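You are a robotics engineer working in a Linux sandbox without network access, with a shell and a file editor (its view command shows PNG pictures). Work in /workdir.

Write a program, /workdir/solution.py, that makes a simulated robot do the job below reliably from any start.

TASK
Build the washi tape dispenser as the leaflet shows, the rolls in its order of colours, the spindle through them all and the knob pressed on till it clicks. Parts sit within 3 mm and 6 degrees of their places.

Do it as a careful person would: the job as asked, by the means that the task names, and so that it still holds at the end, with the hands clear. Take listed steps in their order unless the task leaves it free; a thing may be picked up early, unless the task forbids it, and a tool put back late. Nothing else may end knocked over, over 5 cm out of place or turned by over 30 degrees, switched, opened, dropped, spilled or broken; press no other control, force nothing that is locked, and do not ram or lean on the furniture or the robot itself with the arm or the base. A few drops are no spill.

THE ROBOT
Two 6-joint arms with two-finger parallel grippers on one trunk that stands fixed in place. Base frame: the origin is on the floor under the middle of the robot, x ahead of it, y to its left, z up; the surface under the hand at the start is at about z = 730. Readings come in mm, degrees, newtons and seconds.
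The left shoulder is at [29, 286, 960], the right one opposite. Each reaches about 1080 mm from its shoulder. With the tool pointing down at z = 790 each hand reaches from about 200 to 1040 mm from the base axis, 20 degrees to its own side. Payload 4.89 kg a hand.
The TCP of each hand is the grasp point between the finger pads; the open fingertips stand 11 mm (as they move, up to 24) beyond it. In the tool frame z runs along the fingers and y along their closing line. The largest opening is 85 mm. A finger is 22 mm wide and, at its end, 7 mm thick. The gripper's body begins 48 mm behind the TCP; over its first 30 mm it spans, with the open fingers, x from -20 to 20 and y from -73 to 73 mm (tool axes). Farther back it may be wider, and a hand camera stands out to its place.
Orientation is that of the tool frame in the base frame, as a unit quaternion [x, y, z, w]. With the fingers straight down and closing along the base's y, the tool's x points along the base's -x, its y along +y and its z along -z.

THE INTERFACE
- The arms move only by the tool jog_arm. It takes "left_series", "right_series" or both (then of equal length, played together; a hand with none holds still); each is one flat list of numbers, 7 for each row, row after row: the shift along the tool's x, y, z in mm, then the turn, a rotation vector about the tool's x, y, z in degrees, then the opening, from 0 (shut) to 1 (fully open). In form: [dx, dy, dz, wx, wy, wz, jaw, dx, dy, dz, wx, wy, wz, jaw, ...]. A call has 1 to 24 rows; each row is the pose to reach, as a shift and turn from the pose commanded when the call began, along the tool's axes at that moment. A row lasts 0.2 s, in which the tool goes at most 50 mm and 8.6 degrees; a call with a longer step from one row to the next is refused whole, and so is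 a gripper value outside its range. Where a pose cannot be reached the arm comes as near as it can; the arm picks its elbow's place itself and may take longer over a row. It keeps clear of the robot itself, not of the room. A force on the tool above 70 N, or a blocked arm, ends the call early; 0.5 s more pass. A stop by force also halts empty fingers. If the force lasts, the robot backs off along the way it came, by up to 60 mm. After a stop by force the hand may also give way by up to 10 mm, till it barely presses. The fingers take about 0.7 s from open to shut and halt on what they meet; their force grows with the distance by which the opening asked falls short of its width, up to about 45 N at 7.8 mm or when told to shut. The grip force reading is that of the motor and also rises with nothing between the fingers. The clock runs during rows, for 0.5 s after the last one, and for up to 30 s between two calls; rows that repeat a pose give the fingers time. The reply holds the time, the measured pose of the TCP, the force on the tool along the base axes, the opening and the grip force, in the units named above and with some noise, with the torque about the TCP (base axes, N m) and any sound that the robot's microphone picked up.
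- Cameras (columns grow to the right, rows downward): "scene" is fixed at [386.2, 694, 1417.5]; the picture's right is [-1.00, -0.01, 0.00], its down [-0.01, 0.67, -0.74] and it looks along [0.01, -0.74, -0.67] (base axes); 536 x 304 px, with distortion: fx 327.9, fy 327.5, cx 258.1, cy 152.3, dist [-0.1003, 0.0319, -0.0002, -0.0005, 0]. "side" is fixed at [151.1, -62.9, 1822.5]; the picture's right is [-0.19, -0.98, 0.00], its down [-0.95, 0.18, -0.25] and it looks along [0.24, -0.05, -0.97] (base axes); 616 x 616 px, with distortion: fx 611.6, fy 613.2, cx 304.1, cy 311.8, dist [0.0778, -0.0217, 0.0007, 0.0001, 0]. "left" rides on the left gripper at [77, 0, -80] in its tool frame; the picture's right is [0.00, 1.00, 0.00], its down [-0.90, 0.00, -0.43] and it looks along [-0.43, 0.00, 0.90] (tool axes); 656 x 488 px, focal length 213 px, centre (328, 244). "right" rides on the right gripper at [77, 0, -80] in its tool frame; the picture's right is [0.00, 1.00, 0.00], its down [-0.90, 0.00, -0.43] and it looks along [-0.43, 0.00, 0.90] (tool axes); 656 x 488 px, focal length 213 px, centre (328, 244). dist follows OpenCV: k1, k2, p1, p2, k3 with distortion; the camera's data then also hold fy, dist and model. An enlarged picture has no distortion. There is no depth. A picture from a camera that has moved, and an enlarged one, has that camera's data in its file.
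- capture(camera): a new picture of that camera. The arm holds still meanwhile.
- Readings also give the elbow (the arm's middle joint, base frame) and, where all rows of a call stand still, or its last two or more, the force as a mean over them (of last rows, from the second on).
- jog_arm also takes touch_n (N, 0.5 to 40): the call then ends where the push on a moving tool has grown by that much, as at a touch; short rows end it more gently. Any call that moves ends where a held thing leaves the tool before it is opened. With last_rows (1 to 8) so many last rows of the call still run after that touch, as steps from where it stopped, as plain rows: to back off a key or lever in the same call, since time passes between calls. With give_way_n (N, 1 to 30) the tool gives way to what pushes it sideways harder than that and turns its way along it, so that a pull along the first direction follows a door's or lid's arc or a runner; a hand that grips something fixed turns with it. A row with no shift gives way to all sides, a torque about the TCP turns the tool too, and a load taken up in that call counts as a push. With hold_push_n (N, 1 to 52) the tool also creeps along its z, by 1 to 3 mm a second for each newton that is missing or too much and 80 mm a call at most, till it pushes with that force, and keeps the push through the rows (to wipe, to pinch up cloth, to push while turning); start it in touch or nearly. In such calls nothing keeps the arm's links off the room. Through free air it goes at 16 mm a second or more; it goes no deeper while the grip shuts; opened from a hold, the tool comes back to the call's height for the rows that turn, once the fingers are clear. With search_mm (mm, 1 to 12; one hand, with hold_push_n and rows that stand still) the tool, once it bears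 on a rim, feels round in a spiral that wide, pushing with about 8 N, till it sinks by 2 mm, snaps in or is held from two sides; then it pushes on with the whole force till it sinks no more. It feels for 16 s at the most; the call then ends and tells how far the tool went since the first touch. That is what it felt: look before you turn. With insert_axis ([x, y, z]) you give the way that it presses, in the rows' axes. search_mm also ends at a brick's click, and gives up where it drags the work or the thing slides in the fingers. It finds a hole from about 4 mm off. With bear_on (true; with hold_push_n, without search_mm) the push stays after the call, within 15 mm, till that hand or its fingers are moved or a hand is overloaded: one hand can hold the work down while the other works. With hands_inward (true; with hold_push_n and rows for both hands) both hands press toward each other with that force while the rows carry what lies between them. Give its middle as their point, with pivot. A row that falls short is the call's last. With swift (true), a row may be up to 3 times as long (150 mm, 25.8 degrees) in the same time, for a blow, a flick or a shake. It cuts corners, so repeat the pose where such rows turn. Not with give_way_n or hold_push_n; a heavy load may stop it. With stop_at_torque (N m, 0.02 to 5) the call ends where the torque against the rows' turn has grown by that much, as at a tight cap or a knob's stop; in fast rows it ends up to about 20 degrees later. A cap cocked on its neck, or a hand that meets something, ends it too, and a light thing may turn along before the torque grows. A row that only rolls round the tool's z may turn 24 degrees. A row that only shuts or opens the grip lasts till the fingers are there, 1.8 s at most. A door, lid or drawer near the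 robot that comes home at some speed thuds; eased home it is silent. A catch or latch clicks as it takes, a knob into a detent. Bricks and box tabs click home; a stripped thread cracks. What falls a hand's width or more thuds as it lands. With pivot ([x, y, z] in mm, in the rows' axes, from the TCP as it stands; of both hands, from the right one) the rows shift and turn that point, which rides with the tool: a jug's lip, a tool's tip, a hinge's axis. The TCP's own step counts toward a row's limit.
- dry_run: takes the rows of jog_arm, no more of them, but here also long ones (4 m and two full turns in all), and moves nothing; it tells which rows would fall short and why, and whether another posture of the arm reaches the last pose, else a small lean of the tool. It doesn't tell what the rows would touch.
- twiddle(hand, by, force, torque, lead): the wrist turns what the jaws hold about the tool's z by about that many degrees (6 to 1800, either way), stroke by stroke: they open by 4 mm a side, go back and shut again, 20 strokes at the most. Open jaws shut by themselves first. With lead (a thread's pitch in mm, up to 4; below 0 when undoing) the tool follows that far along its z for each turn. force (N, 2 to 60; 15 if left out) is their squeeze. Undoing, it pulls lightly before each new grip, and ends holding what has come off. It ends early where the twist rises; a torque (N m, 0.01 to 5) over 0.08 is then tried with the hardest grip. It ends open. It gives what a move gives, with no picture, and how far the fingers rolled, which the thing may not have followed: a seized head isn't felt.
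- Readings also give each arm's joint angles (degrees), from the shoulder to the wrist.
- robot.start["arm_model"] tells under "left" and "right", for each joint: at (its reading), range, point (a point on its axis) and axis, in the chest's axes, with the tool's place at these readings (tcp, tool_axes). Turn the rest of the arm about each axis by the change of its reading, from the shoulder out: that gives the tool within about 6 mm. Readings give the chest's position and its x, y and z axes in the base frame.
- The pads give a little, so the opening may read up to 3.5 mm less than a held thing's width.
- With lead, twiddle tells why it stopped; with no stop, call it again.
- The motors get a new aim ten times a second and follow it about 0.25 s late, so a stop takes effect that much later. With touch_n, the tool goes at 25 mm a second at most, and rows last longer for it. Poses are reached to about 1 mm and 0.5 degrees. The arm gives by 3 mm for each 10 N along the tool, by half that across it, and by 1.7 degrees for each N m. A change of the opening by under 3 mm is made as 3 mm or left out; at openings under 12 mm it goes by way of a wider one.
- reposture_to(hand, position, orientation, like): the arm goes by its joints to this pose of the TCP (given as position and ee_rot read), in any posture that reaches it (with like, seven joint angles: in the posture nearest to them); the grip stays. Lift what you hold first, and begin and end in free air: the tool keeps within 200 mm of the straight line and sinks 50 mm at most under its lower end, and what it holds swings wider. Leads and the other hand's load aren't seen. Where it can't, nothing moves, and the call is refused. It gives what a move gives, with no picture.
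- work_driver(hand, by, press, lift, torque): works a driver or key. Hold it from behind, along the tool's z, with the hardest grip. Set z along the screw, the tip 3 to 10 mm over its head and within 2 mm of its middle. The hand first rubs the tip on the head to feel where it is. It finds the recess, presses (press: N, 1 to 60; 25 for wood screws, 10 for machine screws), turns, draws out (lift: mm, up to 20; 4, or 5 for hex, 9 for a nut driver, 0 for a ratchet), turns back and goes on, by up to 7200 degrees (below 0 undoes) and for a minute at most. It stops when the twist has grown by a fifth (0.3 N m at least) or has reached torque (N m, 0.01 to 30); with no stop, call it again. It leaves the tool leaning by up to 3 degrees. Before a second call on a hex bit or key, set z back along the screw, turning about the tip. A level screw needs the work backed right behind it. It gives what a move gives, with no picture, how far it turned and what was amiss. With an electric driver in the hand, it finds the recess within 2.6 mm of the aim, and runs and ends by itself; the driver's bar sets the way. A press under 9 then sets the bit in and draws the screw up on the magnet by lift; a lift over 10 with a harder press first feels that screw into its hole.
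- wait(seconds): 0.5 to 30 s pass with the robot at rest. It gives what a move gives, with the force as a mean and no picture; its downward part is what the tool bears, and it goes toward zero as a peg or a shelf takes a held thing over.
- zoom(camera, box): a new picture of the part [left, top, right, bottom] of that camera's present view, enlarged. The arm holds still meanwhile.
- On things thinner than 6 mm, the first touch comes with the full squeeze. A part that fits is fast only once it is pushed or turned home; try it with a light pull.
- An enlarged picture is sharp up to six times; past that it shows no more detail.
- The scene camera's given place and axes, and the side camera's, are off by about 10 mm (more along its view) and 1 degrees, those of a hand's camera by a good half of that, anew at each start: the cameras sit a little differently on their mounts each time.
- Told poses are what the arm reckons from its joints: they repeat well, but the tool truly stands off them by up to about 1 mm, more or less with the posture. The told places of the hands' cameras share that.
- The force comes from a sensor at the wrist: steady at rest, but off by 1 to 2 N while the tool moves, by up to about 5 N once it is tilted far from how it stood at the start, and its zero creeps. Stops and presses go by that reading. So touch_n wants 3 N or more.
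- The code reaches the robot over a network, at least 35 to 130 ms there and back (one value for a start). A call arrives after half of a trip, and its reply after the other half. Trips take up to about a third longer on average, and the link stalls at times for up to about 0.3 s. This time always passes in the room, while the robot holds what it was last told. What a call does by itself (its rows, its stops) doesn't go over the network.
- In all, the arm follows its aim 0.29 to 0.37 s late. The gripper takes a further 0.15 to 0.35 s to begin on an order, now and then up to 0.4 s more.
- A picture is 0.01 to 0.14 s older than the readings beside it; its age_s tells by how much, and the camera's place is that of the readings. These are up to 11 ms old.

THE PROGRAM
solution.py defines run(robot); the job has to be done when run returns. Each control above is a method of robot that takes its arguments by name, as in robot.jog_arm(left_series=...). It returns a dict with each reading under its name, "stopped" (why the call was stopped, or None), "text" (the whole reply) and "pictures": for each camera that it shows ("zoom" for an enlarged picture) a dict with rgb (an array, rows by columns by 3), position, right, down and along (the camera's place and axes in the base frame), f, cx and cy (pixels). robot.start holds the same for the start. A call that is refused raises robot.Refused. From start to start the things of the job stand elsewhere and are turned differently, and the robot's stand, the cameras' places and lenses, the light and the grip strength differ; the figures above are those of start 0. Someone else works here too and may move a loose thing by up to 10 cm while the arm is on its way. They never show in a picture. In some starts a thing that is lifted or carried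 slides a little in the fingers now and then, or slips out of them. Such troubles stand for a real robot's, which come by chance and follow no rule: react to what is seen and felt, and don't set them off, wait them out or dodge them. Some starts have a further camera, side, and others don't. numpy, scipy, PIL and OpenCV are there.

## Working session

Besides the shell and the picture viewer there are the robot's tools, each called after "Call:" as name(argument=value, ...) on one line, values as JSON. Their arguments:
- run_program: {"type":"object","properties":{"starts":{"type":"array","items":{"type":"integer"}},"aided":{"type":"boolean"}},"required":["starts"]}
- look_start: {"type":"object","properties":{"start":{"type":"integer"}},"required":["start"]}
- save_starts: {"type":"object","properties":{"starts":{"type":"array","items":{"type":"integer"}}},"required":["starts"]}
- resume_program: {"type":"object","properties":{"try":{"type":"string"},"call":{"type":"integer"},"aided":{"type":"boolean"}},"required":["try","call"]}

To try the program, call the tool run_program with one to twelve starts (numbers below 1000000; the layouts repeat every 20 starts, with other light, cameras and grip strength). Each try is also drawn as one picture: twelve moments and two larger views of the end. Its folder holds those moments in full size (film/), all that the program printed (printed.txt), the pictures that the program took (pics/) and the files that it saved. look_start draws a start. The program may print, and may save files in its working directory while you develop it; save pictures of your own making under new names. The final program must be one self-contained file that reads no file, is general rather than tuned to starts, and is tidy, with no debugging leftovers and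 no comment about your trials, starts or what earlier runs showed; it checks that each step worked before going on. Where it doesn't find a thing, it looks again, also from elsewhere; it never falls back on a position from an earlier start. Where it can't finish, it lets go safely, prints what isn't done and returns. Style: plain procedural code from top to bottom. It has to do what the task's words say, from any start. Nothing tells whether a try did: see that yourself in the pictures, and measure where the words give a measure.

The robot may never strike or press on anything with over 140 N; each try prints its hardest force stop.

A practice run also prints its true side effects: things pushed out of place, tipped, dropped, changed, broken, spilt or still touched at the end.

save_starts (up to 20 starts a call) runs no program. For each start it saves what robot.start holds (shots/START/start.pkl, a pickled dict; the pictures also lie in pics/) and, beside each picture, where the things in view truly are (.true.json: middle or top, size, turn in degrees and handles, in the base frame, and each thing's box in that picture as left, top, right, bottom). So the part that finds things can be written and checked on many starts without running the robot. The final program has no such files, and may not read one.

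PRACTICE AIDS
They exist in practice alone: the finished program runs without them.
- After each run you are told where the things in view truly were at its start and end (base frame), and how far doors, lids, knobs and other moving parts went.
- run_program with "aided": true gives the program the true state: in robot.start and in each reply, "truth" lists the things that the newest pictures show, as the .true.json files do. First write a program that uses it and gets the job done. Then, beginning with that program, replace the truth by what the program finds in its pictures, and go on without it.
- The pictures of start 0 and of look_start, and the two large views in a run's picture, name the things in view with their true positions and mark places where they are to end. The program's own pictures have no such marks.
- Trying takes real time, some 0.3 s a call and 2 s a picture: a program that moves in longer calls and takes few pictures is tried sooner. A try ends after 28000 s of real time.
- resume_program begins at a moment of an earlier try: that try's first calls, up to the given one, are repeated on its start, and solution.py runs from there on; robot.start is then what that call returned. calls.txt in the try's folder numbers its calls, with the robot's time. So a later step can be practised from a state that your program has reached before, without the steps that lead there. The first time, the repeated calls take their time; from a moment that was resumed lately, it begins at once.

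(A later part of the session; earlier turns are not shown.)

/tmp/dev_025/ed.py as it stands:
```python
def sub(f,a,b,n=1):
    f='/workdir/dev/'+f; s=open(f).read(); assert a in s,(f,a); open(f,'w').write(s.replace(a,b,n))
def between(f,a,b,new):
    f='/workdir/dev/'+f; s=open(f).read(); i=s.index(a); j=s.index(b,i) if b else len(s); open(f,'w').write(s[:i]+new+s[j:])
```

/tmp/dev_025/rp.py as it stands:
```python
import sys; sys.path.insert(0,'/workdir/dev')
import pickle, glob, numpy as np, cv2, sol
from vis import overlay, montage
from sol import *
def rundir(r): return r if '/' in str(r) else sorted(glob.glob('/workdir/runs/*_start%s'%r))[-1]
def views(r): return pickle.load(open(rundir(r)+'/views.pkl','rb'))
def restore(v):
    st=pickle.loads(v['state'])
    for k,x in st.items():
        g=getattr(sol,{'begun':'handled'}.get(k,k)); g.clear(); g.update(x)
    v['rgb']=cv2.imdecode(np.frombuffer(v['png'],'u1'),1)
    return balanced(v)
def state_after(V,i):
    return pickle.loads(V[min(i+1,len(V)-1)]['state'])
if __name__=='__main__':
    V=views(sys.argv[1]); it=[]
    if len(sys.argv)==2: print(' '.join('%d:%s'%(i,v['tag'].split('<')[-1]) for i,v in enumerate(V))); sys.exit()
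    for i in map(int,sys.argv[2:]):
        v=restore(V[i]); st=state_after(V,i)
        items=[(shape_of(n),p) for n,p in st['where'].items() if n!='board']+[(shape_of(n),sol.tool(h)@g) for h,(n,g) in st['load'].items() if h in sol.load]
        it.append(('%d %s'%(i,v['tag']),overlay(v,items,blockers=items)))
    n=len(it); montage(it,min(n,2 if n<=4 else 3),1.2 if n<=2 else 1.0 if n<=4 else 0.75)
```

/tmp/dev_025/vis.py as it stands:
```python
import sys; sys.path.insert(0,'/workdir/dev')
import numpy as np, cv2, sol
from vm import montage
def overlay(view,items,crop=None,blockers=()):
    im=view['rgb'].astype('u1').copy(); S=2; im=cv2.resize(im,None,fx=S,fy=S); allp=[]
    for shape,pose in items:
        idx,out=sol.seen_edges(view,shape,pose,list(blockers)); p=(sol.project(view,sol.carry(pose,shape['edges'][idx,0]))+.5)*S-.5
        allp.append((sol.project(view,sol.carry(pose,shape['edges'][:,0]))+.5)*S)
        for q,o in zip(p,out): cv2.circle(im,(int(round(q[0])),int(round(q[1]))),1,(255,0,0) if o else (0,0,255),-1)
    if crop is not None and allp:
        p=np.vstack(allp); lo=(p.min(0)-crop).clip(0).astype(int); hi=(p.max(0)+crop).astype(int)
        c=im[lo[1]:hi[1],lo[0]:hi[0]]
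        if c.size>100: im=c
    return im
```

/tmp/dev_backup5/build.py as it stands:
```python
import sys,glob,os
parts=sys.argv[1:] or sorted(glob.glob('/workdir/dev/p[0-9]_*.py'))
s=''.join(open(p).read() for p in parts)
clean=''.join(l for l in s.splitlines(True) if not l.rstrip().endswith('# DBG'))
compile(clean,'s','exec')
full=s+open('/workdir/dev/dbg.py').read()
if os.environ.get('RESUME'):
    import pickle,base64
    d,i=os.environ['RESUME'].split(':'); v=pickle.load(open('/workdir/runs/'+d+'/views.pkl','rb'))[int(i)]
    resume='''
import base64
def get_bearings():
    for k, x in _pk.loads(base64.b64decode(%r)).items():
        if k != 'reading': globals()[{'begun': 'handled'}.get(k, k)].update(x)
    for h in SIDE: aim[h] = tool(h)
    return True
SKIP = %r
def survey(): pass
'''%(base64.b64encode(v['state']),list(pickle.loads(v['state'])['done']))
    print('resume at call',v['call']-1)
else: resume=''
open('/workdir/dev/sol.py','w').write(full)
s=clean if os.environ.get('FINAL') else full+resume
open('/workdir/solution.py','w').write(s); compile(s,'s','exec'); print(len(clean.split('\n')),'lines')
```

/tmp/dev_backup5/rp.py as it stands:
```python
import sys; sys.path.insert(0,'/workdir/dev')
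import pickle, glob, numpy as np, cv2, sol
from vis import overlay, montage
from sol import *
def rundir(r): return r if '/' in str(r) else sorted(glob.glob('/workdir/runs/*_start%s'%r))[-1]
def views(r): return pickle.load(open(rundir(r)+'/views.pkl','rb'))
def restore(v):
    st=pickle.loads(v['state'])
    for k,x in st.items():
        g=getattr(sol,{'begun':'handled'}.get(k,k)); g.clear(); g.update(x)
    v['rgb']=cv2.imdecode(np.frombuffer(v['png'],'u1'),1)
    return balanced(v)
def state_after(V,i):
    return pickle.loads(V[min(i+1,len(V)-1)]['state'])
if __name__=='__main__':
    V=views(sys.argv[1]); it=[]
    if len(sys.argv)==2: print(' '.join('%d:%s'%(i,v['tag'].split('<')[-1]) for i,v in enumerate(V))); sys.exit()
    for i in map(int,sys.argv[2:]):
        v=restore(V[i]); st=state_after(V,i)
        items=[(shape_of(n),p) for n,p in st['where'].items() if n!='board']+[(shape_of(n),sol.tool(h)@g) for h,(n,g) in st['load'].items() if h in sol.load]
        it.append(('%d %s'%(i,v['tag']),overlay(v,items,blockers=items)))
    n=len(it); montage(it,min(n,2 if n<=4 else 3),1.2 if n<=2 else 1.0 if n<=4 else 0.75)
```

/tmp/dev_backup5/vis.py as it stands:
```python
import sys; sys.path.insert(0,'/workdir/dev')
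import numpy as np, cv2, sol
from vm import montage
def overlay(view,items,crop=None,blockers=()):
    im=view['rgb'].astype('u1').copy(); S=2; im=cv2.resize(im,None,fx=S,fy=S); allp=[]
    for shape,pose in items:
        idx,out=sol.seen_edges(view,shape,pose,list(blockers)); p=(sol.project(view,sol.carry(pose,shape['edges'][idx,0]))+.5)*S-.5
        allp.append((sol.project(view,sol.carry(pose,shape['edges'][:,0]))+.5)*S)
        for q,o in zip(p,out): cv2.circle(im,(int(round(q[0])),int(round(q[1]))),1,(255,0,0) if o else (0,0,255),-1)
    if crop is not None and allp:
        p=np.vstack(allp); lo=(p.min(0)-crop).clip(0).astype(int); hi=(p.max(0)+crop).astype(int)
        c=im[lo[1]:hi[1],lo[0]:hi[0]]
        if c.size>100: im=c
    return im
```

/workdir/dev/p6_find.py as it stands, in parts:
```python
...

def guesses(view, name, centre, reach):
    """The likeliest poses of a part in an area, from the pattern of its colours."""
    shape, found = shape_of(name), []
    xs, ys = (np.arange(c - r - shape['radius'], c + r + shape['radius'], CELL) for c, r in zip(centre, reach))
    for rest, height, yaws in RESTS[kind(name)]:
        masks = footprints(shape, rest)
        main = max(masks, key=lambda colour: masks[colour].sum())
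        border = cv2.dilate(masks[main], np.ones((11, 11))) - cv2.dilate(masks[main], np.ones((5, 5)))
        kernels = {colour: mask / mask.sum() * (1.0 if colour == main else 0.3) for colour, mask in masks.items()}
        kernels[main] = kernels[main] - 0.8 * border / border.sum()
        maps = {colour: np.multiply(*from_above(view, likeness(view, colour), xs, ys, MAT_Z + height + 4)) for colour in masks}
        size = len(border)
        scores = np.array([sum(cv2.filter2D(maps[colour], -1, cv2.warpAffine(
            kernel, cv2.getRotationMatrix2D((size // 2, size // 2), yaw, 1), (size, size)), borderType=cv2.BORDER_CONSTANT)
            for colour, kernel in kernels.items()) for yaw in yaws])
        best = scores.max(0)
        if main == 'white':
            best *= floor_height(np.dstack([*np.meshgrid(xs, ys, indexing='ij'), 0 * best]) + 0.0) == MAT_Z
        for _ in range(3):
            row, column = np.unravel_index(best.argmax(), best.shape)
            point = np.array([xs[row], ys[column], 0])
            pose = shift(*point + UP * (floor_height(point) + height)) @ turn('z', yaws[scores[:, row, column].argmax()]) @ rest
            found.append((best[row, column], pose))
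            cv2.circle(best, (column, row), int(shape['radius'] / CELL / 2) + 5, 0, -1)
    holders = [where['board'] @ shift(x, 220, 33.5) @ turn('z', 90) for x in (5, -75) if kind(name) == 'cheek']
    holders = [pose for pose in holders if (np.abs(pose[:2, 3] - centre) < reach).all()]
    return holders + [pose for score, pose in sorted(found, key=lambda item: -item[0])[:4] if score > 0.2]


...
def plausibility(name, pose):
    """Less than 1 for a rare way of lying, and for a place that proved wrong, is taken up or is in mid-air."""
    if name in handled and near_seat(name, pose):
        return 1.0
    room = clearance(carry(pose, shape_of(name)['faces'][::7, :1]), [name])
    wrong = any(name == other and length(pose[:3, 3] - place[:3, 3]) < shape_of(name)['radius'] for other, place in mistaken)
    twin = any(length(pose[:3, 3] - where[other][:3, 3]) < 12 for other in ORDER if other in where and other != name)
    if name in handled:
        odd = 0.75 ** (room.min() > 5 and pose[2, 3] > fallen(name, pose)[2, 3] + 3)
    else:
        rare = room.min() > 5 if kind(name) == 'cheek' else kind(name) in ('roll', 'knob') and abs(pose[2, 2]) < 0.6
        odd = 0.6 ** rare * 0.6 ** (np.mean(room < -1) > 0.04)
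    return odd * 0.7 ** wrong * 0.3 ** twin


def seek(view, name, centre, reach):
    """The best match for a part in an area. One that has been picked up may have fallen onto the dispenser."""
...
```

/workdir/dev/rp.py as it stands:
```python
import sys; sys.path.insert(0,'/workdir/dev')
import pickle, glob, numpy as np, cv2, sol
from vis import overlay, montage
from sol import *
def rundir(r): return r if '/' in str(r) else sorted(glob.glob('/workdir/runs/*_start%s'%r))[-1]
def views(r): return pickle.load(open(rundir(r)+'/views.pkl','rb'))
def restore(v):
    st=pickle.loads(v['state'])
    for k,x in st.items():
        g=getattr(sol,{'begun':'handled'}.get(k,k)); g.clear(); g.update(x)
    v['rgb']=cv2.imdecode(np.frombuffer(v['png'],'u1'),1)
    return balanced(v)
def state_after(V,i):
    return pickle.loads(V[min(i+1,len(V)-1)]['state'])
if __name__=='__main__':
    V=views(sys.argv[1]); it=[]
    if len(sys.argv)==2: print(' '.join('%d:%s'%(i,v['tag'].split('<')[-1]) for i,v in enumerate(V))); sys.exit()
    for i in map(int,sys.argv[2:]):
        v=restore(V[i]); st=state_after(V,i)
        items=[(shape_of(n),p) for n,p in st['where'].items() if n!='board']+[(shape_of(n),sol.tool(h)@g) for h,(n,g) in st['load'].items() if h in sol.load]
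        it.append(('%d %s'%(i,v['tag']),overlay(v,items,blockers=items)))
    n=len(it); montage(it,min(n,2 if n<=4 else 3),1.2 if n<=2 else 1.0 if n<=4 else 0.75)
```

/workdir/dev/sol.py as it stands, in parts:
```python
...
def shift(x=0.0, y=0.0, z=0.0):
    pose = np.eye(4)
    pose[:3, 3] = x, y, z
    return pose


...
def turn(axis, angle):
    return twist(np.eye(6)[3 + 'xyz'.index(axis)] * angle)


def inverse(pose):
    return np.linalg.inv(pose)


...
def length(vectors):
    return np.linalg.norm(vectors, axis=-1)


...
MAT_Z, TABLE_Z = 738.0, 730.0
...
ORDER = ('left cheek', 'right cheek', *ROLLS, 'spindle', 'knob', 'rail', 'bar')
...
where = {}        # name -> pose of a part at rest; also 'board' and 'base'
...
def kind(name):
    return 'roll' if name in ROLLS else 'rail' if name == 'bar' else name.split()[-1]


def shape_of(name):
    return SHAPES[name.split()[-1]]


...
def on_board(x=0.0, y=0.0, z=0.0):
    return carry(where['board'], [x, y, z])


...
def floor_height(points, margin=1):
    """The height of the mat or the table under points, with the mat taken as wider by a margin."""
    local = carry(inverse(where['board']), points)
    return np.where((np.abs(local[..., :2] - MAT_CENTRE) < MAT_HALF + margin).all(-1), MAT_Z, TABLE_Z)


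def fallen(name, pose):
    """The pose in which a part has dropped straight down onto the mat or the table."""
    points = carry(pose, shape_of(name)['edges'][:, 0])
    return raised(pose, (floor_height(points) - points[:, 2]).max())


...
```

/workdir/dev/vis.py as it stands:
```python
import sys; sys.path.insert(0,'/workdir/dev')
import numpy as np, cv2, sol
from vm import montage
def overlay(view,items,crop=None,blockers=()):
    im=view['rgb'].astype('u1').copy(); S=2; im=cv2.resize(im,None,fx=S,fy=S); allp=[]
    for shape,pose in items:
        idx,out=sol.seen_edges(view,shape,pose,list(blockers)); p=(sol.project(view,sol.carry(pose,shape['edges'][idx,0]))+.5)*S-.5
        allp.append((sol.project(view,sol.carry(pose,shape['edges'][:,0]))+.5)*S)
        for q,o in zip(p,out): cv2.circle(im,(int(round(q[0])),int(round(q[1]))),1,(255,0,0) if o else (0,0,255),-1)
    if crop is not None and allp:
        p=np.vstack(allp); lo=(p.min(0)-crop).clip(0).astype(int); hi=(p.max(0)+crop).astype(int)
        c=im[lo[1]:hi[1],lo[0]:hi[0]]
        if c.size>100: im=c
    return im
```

```bash
cd /workdir; for s in 60 62 66 67 69 75; do echo "== $s"; grep -B7 -A7 " s: " runs/026_start$s/trace.txt | cut -c1-150; done; grep -h "hole?" runs/026_*/trace.txt; grep -h "seated? \(rail\|bar\)" runs/026_*/trace.txt | awk 'length<75' | head -40
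```

```text
== 60
  held yellow 0.85 [-0.   1.1 -0.1] [ 0.  -0.6 15. ] [ 1.9 -0.4 13.3]
  base [-0.3 -0.1  0.5 -0.  -0.  -0. ] 0.72
  lower yellow 0 [-0.   0.2 -2.2] [0.2 0.7 1.3]
  confirm yellow 0.77 [ 365.  -100.5  777.3] tilt 90  t354 v41 c230
  seated? yellow [[-0.1, 0.8, 0.0]] 0.0
  confirm green 0.94 [ 408.8 -489.1  745.6] tilt 0  t360 v42 c235
  hover green 0.89 [ 408.7 -489.1  745.6] tilt 0  t363 v43 c238
372 s: the fingers did not get hold of the green
  confirm green 0.20 [ 462.7 -453.5  761. ] tilt 72  t373 v44 c247
  confirm green 0.94 [ 473.2 -425.8  745.8] tilt 0  t380 v46 c253
  seated? green [[103.0, -304.5, 0.0]] 90.0
  hover green 0.90 [ 473.1 -425.7  745.2] tilt 0  t383 v47 c256
  seated? green [[102.9, -304.4, 0.0]] 90.0
  took green right 40.8 [ 0.1 -0.2 -0.1  0.4 -0.1 -0.2] tilt 0
  held green 0.81 [ 0.  -0.4  0. ] [-1.  -0.7 16.5] [ 0.1  0.  16.4]
--
  lower rail 0 [0.1 0.2 0.8] [ 0.5 -0.1  1.6]
  confirm rail 0.77 [ 397.6 -119.1  790.3] tilt 3  t755 v83 c498
  seated? rail [[1.4, 1.6, 1.6], [0.6, 2.4, 0.0]] 0
  confirm bar 0.87 [250.1 258.3 744. ] tilt 0  t760 v84 c501
  hover bar 0.76 [249.8 258.2 744.1] tilt 0  t764 v85 c504
  took bar left 10.0 [-0.1 -0.2 -0.1  0.2  0.2  0.1] tilt 15
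   >> call 509 ['stopped in row 4 (left hand): the held thing left the tool; the commanded pose is now the measured one']
773 s: the bar slipped out of the fingers
  confirm bar 0.85 [257.2 252.9 744.1] tilt 87  t776 v86 c512
  seated? bar [[-113.9, 385.7, 0.0], [-44.1, 369.8, 0.0]] 0
  hover bar 0.79 [256.9 252.1 743.4] tilt 86  t782 v87 c515
  seated? bar [[-114.1, 385.1, 0.0], [-44.4, 369.2, 0.0]] 0
  took bar left 12.0 [-0.1 -0.6  0.3  0.3 -0.1 -0.1] tilt 4
  bar width 12.0
  held bar 0.88 [ 0.1 -0.4 -0. ] [22.2  0.6 21.7] [21.9  0.  21.8]
== 62
  held rail 0.65 [-0.   1.4 -0.2] [-1.4 -0.2 21.2] [-0.2  0.  21.6]
  base [ 0.3  0.1  0.4 -0.   0.  -0. ] 0.62
  lower rail 0 [ 0.   0.5 -2.6] [-0.2  0.3  3.7]
  confirm rail 0.71 [549.1  29.8 790.4] tilt 2  t697 v77 c464
  seated? rail [[-0.4, -0.9, 0.0], [-0.0, -0.3, 0.0]] 0
  confirm bar 0.77 [544.3 443.1 739.2] tilt 48  t701 v78 c467
  hover bar 0.75 [541.4 448.7 738.3] tilt 23  t707 v79 c470
717 s: the fingers did not get hold of the bar
  confirm bar 0.92 [544.7 454.6 735.7] tilt 0  t719 v80 c479
  seated? bar [[132.5, 499.0, 0.0], [-27.6, 347.4, 0.0]] 0
  hover bar 0.93 [544.7 454.5 735.6] tilt 0  t723 v81 c482
  seated? bar [[132.5, 499.0, 0.0], [-27.6, 347.3, 0.0]] 0
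  took bar left 9.9 [ 0.3 -0.2 -0.4 -0.1 -0.1  0. ] tilt 0
  bar width 9.9
  held bar 0.84 [ 0.  -1.2 -0.1] [ 0.1  0.2 21.9] [ 0.3  0.  21.1]
== 66
  held green 0.83 [-0.   0.8  0.1] [ 0.8 -0.1 15. ] [ 1.7 -0.1 13.2]
  base [ 0.3  0.4  0.5 -0.  -0.   0.3] 0.83
  lower green 0 [ 0.3 -0.  -1.9] [ 0.7 -0.3  1.4]
  confirm green 0.61 [715.   31.  777.7] tilt 90  t379 v44 c247
  seated? green [[0.4, 0.4, 0.0]] 0.1
  confirm teal 0.88 [ 588.9 -375.2  744. ] tilt 16  t386 v45 c252
  hover teal 0.00 [ 588.9 -375.2  744.1] tilt 16  t390 v46 c255
390 s: the teal is no longer where it was
  confirm teal 0.92 [ 562.  -442.7  737.5] tilt 0  t396 v47 c258
  confirm teal 0.92 [ 561.8 -443.   737.5] tilt 0  t401 v48 c261
  hover teal 0.91 [ 561.9 -442.9  737.7] tilt 0  t404 v49 c264
  took teal right 41.5 [-0.2 -0.5 -0.1 -0.2 -0.1  0.2] tilt 15
  held teal 0.93 [-0.  -0.6 -0. ] [-1.9 -0.8 18.8] [-0.2 -0.  18.2]
  meet [-0.9  0.4  0.7] [ 0.6  0.5 -0. ]
  held teal 0.89 [-0.   0.9  0. ] [ 1.2 -0.1 14.9] [ 2.5 -0.3 13.7]
== 67
  lower teal 0 [ 0.1 -0.3 -1.8] [-0.4 -0.7  4.2]
  confirm teal 0.73 [714.6   9.3 777.7] tilt 90  t431 v50 c284
  seated? teal [[-0.1, -0.3, 0.0]] 0.2
  confirm blue 0.97 [ 832.3 -319.9  745.8] tilt 0  t438 v51 c289
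  hover blue 0.90 [ 832.3 -319.9  745.6] tilt 0  t441 v52 c292
  took blue right 41.6 [ 0.3 -0.  -0.  -0.1 -0.1 -0.1] tilt 0
   >> call 299 ['stopped in row 3 (right hand): the held thing left the tool; the commanded pose is now the measured one']
450 s: the blue slipped out of the fingers
  confirm blue 0.91 [ 832.1 -319.8  745.8] tilt 0  t452 v53 c302
  confirm blue 0.98 [ 832.6 -319.8  746. ] tilt 0  t454 v54 c305
  seated? blue [[113.6, -310.6, 0.0]] 90.0
  hover blue 0.87 [ 832.6 -319.8  745.3] tilt 0  t458 v55 c308
  seated? blue [[113.6, -310.6, 0.0]] 90.0
  took blue right 41.6 [ 0.5  0.5  0.4 -0.  -0.2 -0.1] tilt 0
  held blue 0.90 [ 0.  -0.3 -0. ] [ 0.3 -0.9 17.9] [ 0.5  0.  16.9]
--
  held blue 0.90 [ 0.   1.1 -0.1] [ 0.8 -0.1 15.2] [ 1.9 -0.  14. ]
  base [ 0.  -0.1  0.3  0.  -0.  -0.1] 0.79
  lower blue 0 [ 0.4 -0.  -1.3] [-0.3 -0.9  0.7]
  confirm blue 0.74 [714.8  -9.9 778. ] tilt 90  t503 v59 c338
  seated? blue [[0.0, -0.3, 0.0]] 0.4
  confirm purple 0.98 [ 609.3 -181.1  745.8] tilt 0  t510 v60 c343
  hover purple 0.04 [ 609.3 -181.1  745.9] tilt 0  t512 v61 c346
512 s: the purple is no longer where it was
  confirm purple 0.00 [ 608.9 -181.5  745.9] tilt 0  t516 v62 c349
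  confirm purple 0.98 [ 634.1 -277.2  745.7] tilt 0  t521 v64 c355
  hover purple 0.88 [ 634.1 -277.2  745.7] tilt 0  t524 v65 c358
  took purple right 41.6 [ 0.3  0.2 -0.2 -0.2  0.   0. ] tilt 0
  held purple 0.85 [-0.  -0.3  0. ] [-0.2 -0.6 17.5] [ 0.3  0.  16.3]
  meet [-1.4 -0.3  0.8] [ 0.5 -0.4 -0. ]
  held purple 0.85 [0. 1. 0.] [ 0.8 -0.1 14.9] [ 2.4 -0.1 13.7]
== 69
  held pink 0.79 [ 0.  -0.3  0.1] [-0.1 -0.1 14.1] [ 0.9 -0.4 14.5]
  base [0.5 0.1 0.4 0.  0.  0.1] 0.59
  lower pink 0.6 [ 0.2 -0.2 -2.1] [0.2 0.  0.1]
  confirm pink 0.51 [364.3  38.2 777.3] tilt 90  t207 v27 c138
  seated? pink [[-0.7, 0.8, 0.0]] 0.1
  confirm orange 0.92 [ 456.2 -180.9  746.9] tilt 0  t214 v28 c143
  hover orange 0.00 [ 456.2 -180.9  747. ] tilt 0  t217 v29 c146
217 s: the orange is no longer where it was
  confirm orange 0.86 [ 394.9 -210.8  745.6] tilt 0  t220 v30 c149
  confirm orange 0.94 [ 395.  -211.   745.9] tilt 0  t222 v31 c152
  hover orange 0.88 [ 394.9 -211.1  746. ] tilt 0  t226 v32 c155
  took orange right 41.6 [ 0.   0.7 -0.2 -0.2  0.3  0.1] tilt 0
  held orange 0.88 [ 0.  -0.8  0. ] [-1.5 -0.4 17.6] [ 0.  -0.  16.3]
  meet [-1.9  0.   0.9] [ 0.8  0.2 -0. ]
  held orange 0.87 [0. 1. 0.] [ 0.8 -0.2 14.8] [ 2.1 -0.2 13.2]
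== 75
  lower left cheek 0 [-0.1 -0.6  0.1] [0.4 0.1 0.9]
  confirm left cheek 0.94 [365.6 -43.7 779.4] tilt 0  t112 v16 c70
  seated? left cheek [[0.3, -0.6, 0.1]] 0.1
  confirm right cheek 0.54 [370.2 100.  771.8] tilt 1  t114 v17 c73
  hover right cheek 0.92 [370.2 100.  771.6] tilt 0  t118 v18 c76
  took right cheek left 8.0 [ 0.2 -0.1 -0.5  0.1 -0.2 -0.2] tilt 0
   >> call 83 ['stopped in row 8 (left hand): the held thing left the tool; the commanded pose is now the measured one']
128 s: the right cheek slipped out of the fingers
  confirm right cheek 0.85 [368.8  35.3 771.2] tilt 0  t129 v19 c86
  confirm right cheek 0.87 [368.5  35.6 771.4] tilt 0  t131 v20 c89
  seated? right cheek [[2.3, 232.3, 0.0]] 71.8
  hover right cheek 0.94 [368.5  35.5 771.6] tilt 0  t134 v21 c92
  seated? right cheek [[2.3, 232.2, 0.0]] 71.8
  took right cheek left 8.0 [-0.2 -0.3 -0.4 -0.1  0.  -0.1] tilt 0
  held right cheek 0.84 [ 0.1 -0.1  0. ] [-0.3  0.1 28.3] [-0.2 -0.  28.1]
--
  seated? spindle [[0.2, -1.0, 0.1]] 0.1
  confirm knob 0.96 [450.2 279.1 745.2] tilt 1  t634 v72 c435
  hover knob 0.84 [450.2 279.8 745.3] tilt 1  t638 v73 c438
  took knob left 33.6 [-0.3 -0.2  0.7  0.1  0.3  0.2] tilt 30
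  held knob 0.38 [-0.  13.2  0. ] [-1.6  0.  26.4] [-3.3  0.  20.2]
  hole? [1.52 1.59 1.64]
   >> call 446 ['stopped in row 1 (left hand): the held thing left the tool; the commanded pose is now the measured one']
648 s: the knob slipped out of the fingers
  confirm knob 0.90 [439.7 249.5 754.8] tilt 83  t650 v75 c449
  confirm knob 0.94 [439.6 249.5 754.8] tilt 83  t652 v76 c452
  seated? knob [[74.1, 284.5, 0.0]] 160.5
  hover knob 0.88 [439.6 249.  754.7] tilt 84  t656 v77 c455
  seated? knob [[74.1, 284.1, 0.0]] 160.9
  took knob left 33.6 [ 0.1  0.1 -0.3 -0.1  0.  -0.1] tilt 54
  held knob 0.88 [-0.   0.4  0. ] [-3.3 -0.  19.8] [-2.9 -0.  19.2]
  hole? [1.35 1.39 1.47]
  hole? [1.43 1.58 1.67]
  hole? [1.69 1.77 1.83]
  hole? [1.25 1.4  1.64]
  hole? [1.44 1.58 1.75]
  hole? [1.29 1.43 1.66]
  hole? [1.4  1.51 1.55]
  hole? [1.54 1.62 1.69]
  hole? [1.52 1.59 1.64]
  hole? [0.61 0.69 0.88]
  hole? [1.4  1.53 1.59]
  hole? [1.27 1.35 1.5 ]
  seated? rail [[1.4, 1.6, 1.6], [0.6, 2.4, 0.0]] 0
  seated? bar [[-113.9, 385.7, 0.0], [-44.1, 369.8, 0.0]] 0
  seated? bar [[-114.1, 385.1, 0.0], [-44.4, 369.2, 0.0]] 0
  seated? bar [[-0.1, -0.4, -0.0], [0.7, -0.3, 0.0]] 0
  seated? rail [[0.2, -0.6, 0.0], [0.1, -0.7, -0.0]] 0
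  seated? bar [[-0.5, 1.0, 0.0], [-0.9, 1.1, 0.1]] 0
  seated? rail [[-0.4, -0.9, 0.0], [-0.0, -0.3, 0.0]] 0
  seated? bar [[132.5, 499.0, 0.0], [-27.6, 347.4, 0.0]] 0
  seated? bar [[132.5, 499.0, 0.0], [-27.6, 347.3, 0.0]] 0
  seated? bar [[-0.3, 0.4, 0.0], [-0.7, 0.6, 0.0]] 0
  seated? rail [[0.3, -0.1, 0.0], [-0.2, -0.1, 0.0]] 0
  seated? bar [[0.2, 0.6, 0.1], [-0.3, 0.7, -0.0]] 0
  seated? rail [[0.3, -0.6, 0.0], [-0.4, -0.5, 0.0]] 0
  seated? bar [[-0.6, -0.6, 0.0], [0.7, -0.6, -0.0]] 0
  seated? rail [[-0.0, 0.0, 0.0], [-0.6, 0.4, 0.0]] 0
  seated? bar [[-0.3, 0.3, 0.4], [0.0, 0.3, 0.0]] 0
  seated? rail [[-0.3, -0.7, 0.0], [-0.3, -0.5, -0.0]] 0
  seated? bar [[-0.1, 0.6, 0.0], [-0.3, 0.6, 0.0]] 0
  seated? rail [[1.0, -0.0, 0.0], [0.6, -0.1, 0.0]] 0
  seated? bar [[0.5, -0.8, 0.0], [-0.1, -0.8, 0.2]] 0
  seated? rail [[0.7, -0.1, 0.0], [0.0, -0.1, 0.0]] 0
  seated? bar [[1.5, 0.2, 0.0], [0.8, 0.2, 0.0]] 0
  seated? rail [[0.1, -0.1, 0.0], [-0.8, -0.1, 0.0]] 0
  seated? bar [[0.8, 0.1, 0.4], [0.7, 0.2, -0.0]] 0
  seated? rail [[-0.4, -1.4, 0.0], [-0.5, -1.6, 0.0]] 0
  seated? bar [[-1.2, -0.6, 0.0], [-0.5, -0.5, 0.0]] 0
```

```bash
cd /workdir/dev; cat > /tmp/x.py <<'E'
from ed import *
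f='p6_find.py'
sub(f,'''def guesses(view, name, centre, reach):''','''def cheek_holders():
    """The poses of the cheeks in the two holders that are fixed to the board."""
    return [where['board'] @ shift(x, 220, 33.5) @ turn('z', 90) for x in (5, -75)]


def guesses(view, name, centre, reach):''')
sub(f,'''    holders = [where['board'] @ shift(x, 220, 33.5) @ turn('z', 90) for x in (5, -75) if kind(name) == 'cheek']
    holders = [pose for pose in holders if (np.abs(pose[:2, 3] - centre) < reach).all()]
''','''    holders = [pose for pose in cheek_holders() if kind(name) == 'cheek' and (np.abs(pose[:2, 3] - centre) < reach).all()]
''')
sub(f,'''    """Less than 1 for a rare way of lying, and for a place that proved wrong, is taken up or is in mid-air."""
''','''    """Less than 1 for a rare way of lying, and for a place that proved wrong, is taken up or is in mid-air.

    The white table along the mat's edge looks much like a cheek that stands there.
    """
''')
sub(f,'''    if name in handled:
        odd = 0.75 ** (room.min() > 5 and pose[2, 3] > fallen(name, pose)[2, 3] + 3)
    else:
        rare = room.min() > 5 if kind(name) == 'cheek' else kind(name) in ('roll', 'knob') and abs(pose[2, 2]) < 0.6
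        odd = 0.6 ** rare * 0.6 ** (np.mean(room < -1) > 0.04)
    return odd * 0.7 ** wrong * 0.3 ** twin
''','''    at_edge = kind(name) == 'cheek' and abs(pose[2, 1]) < 0.7 and floor_height(pose[:3, 3], -25) < MAT_Z
    if name in handled:
        odd = 0.75 ** (room.min() > 5 and pose[2, 3] > fallen(name, pose)[2, 3] + 3)
    elif kind(name) == 'cheek':
        odd = 0.6 ** all(length((pose - holder)[:3, 3]) > 8 for holder in cheek_holders())
    else:
        odd = 0.6 ** (kind(name) in ('roll', 'knob') and abs(pose[2, 2]) < 0.6) * 0.6 ** (np.mean(room < -1) > 0.04)
    return odd * 0.7 ** wrong * 0.3 ** twin * 0.5 ** at_edge
''')
E
PYTHONPATH=. python3 /tmp/x.py; cd ..; python3 dev/build.py
cat > /tmp/h.py <<'E'
import sys; sys.path.insert(0,'/workdir/dev')
from rp import *
for r in sys.argv[1:]:
    V=views(r)
    idx=[i for i,v in enumerate(V) if v['tag'].startswith('survey')]
    vs={y:restore(V[i]) for y,i in zip((270,0,-270),idx)}
    out=[]
    for name in sorted(ORDER, key=lambda name: -shape_of(name)['radius'])[:5]:
        pose, score = max((seek(view, name, on_board(20, y)[:2], (220, 230)) for y, view in vs.items()), key=lambda item: item[1])
        if score>0.15: sol.where[name]=pose
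        if 'cheek' in name: out.append('%.2f %s'%(score,(inverse(sol.where['board'])@pose)[:3,3].round()))
    print(r,*out,flush=True)
E
(python3 /tmp/h.py runs/026_start{73,61,60,62,69,66,67} > /tmp/o1 &  python3 /tmp/h.py runs/025_start{43,40,41,44,45,46,47} > /tmp/o2; wait); cat /tmp/o1 /tmp/o2
```

```text
1669 lines
runs/026_start73 0.72 [-75. 221.  34.] 0.65 [  5. 221.  34.]
runs/026_start61 0.88 [-75. 220.  33.] 0.70 [  5. 220.  34.]
runs/026_start60 0.68 [  5. 220.  33.] 0.77 [-75. 220.  34.]
runs/026_start62 0.67 [  4. 220.  33.] 0.84 [-75. 219.  33.]
runs/026_start69 0.83 [-75. 220.  34.] 0.65 [  5. 220.  34.]
runs/026_start66 0.73 [  6. 220.  34.] 0.83 [-74. 220.  34.]
runs/026_start67 0.82 [-75. 220.  33.] 0.63 [  5. 220.  34.]
runs/025_start43 0.69 [  5. 221.  34.] 0.79 [-75. 220.  34.]
runs/025_start40 0.68 [  5. 219.  33.] 0.86 [-75. 220.  33.]
runs/025_start41 0.67 [  5. 221.  34.] 0.92 [-75. 220.  33.]
runs/025_start44 0.71 [  5. 220.  36.] 0.87 [-75. 220.  34.]
runs/025_start45 0.67 [  5. 220.  33.] 0.92 [-74. 220.  33.]
runs/025_start46 0.66 [  5. 220.  33.] 0.84 [-75. 220.  33.]
runs/025_start47 0.68 [  5. 220.  34.] 0.81 [-75. 220.  33.]
```

```bash
cd /workdir; cat > /tmp/l.py <<'E'
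import sys; sys.path.insert(0,'/workdir/dev')
from rp import *
tiles=[]
for L in range(20):
    c=[d for d in sorted(glob.glob('/workdir/runs/02[0156]_start*')) if int(d.split('start')[1])%20==L]
    if not c: print('none',L); continue
    V=views(c[-1]); i=[i for i,v in enumerate(V) if v['tag'].startswith('survey')][1]
    im=cv2.imdecode(np.frombuffer(V[i]['png'],'u1'),1)[:,:,::-1]
    t=cv2.resize(im[300:440,200:460],None,fx=1.15,fy=1.15).copy(); cv2.putText(t,str(L),(3,14),0,0.5,(0,0,255),1); tiles.append(t)
while len(tiles)%5: tiles.append(0*tiles[0])
cv2.imwrite('/tmp/b.png',np.vstack([np.hstack(tiles[i:i+5]) for i in range(0,len(tiles),5)]))
E
python3 /tmp/l.py
```

```text
(no output)
```

View /tmp/b.png

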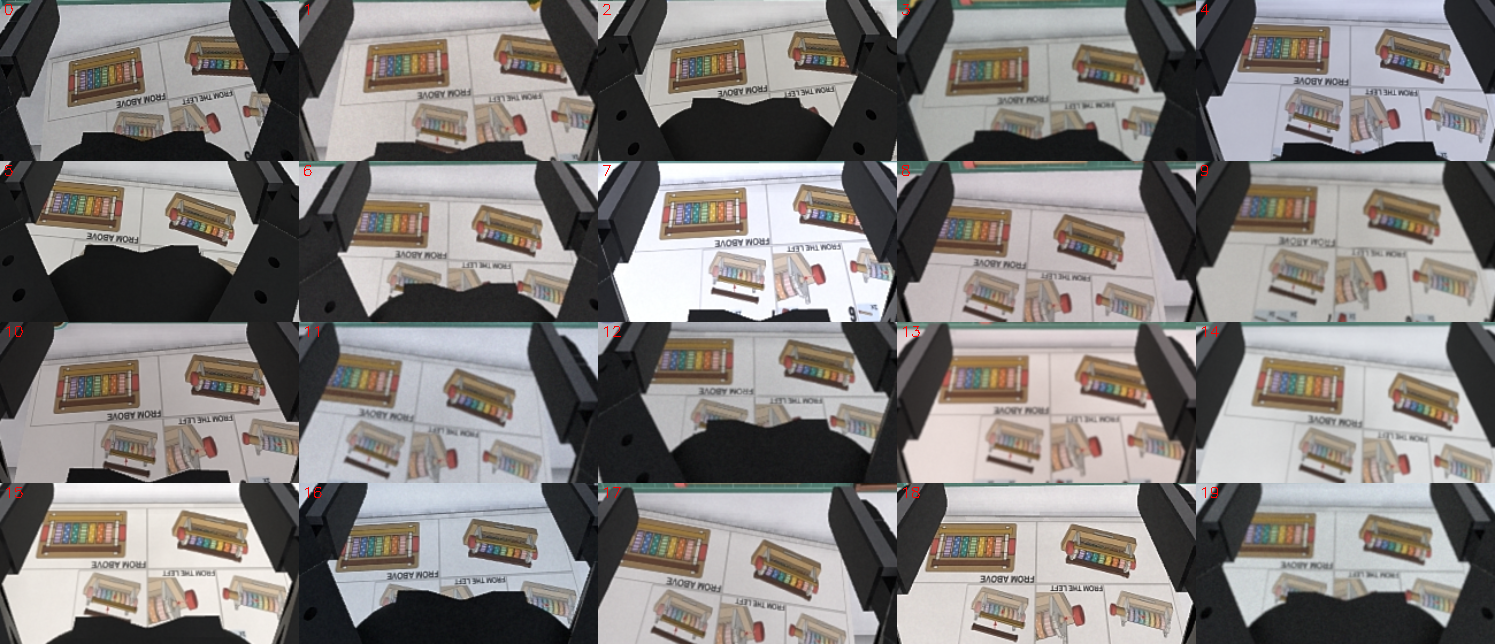

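```bash
cd /workdir; EXTRA="FAULTS={'cheek':.25,'roll':.05,'spindle':.25,'knob':.2,'rail':.25}; SEED=3" python3 dev/build.py
```

```text
1669 lines
```

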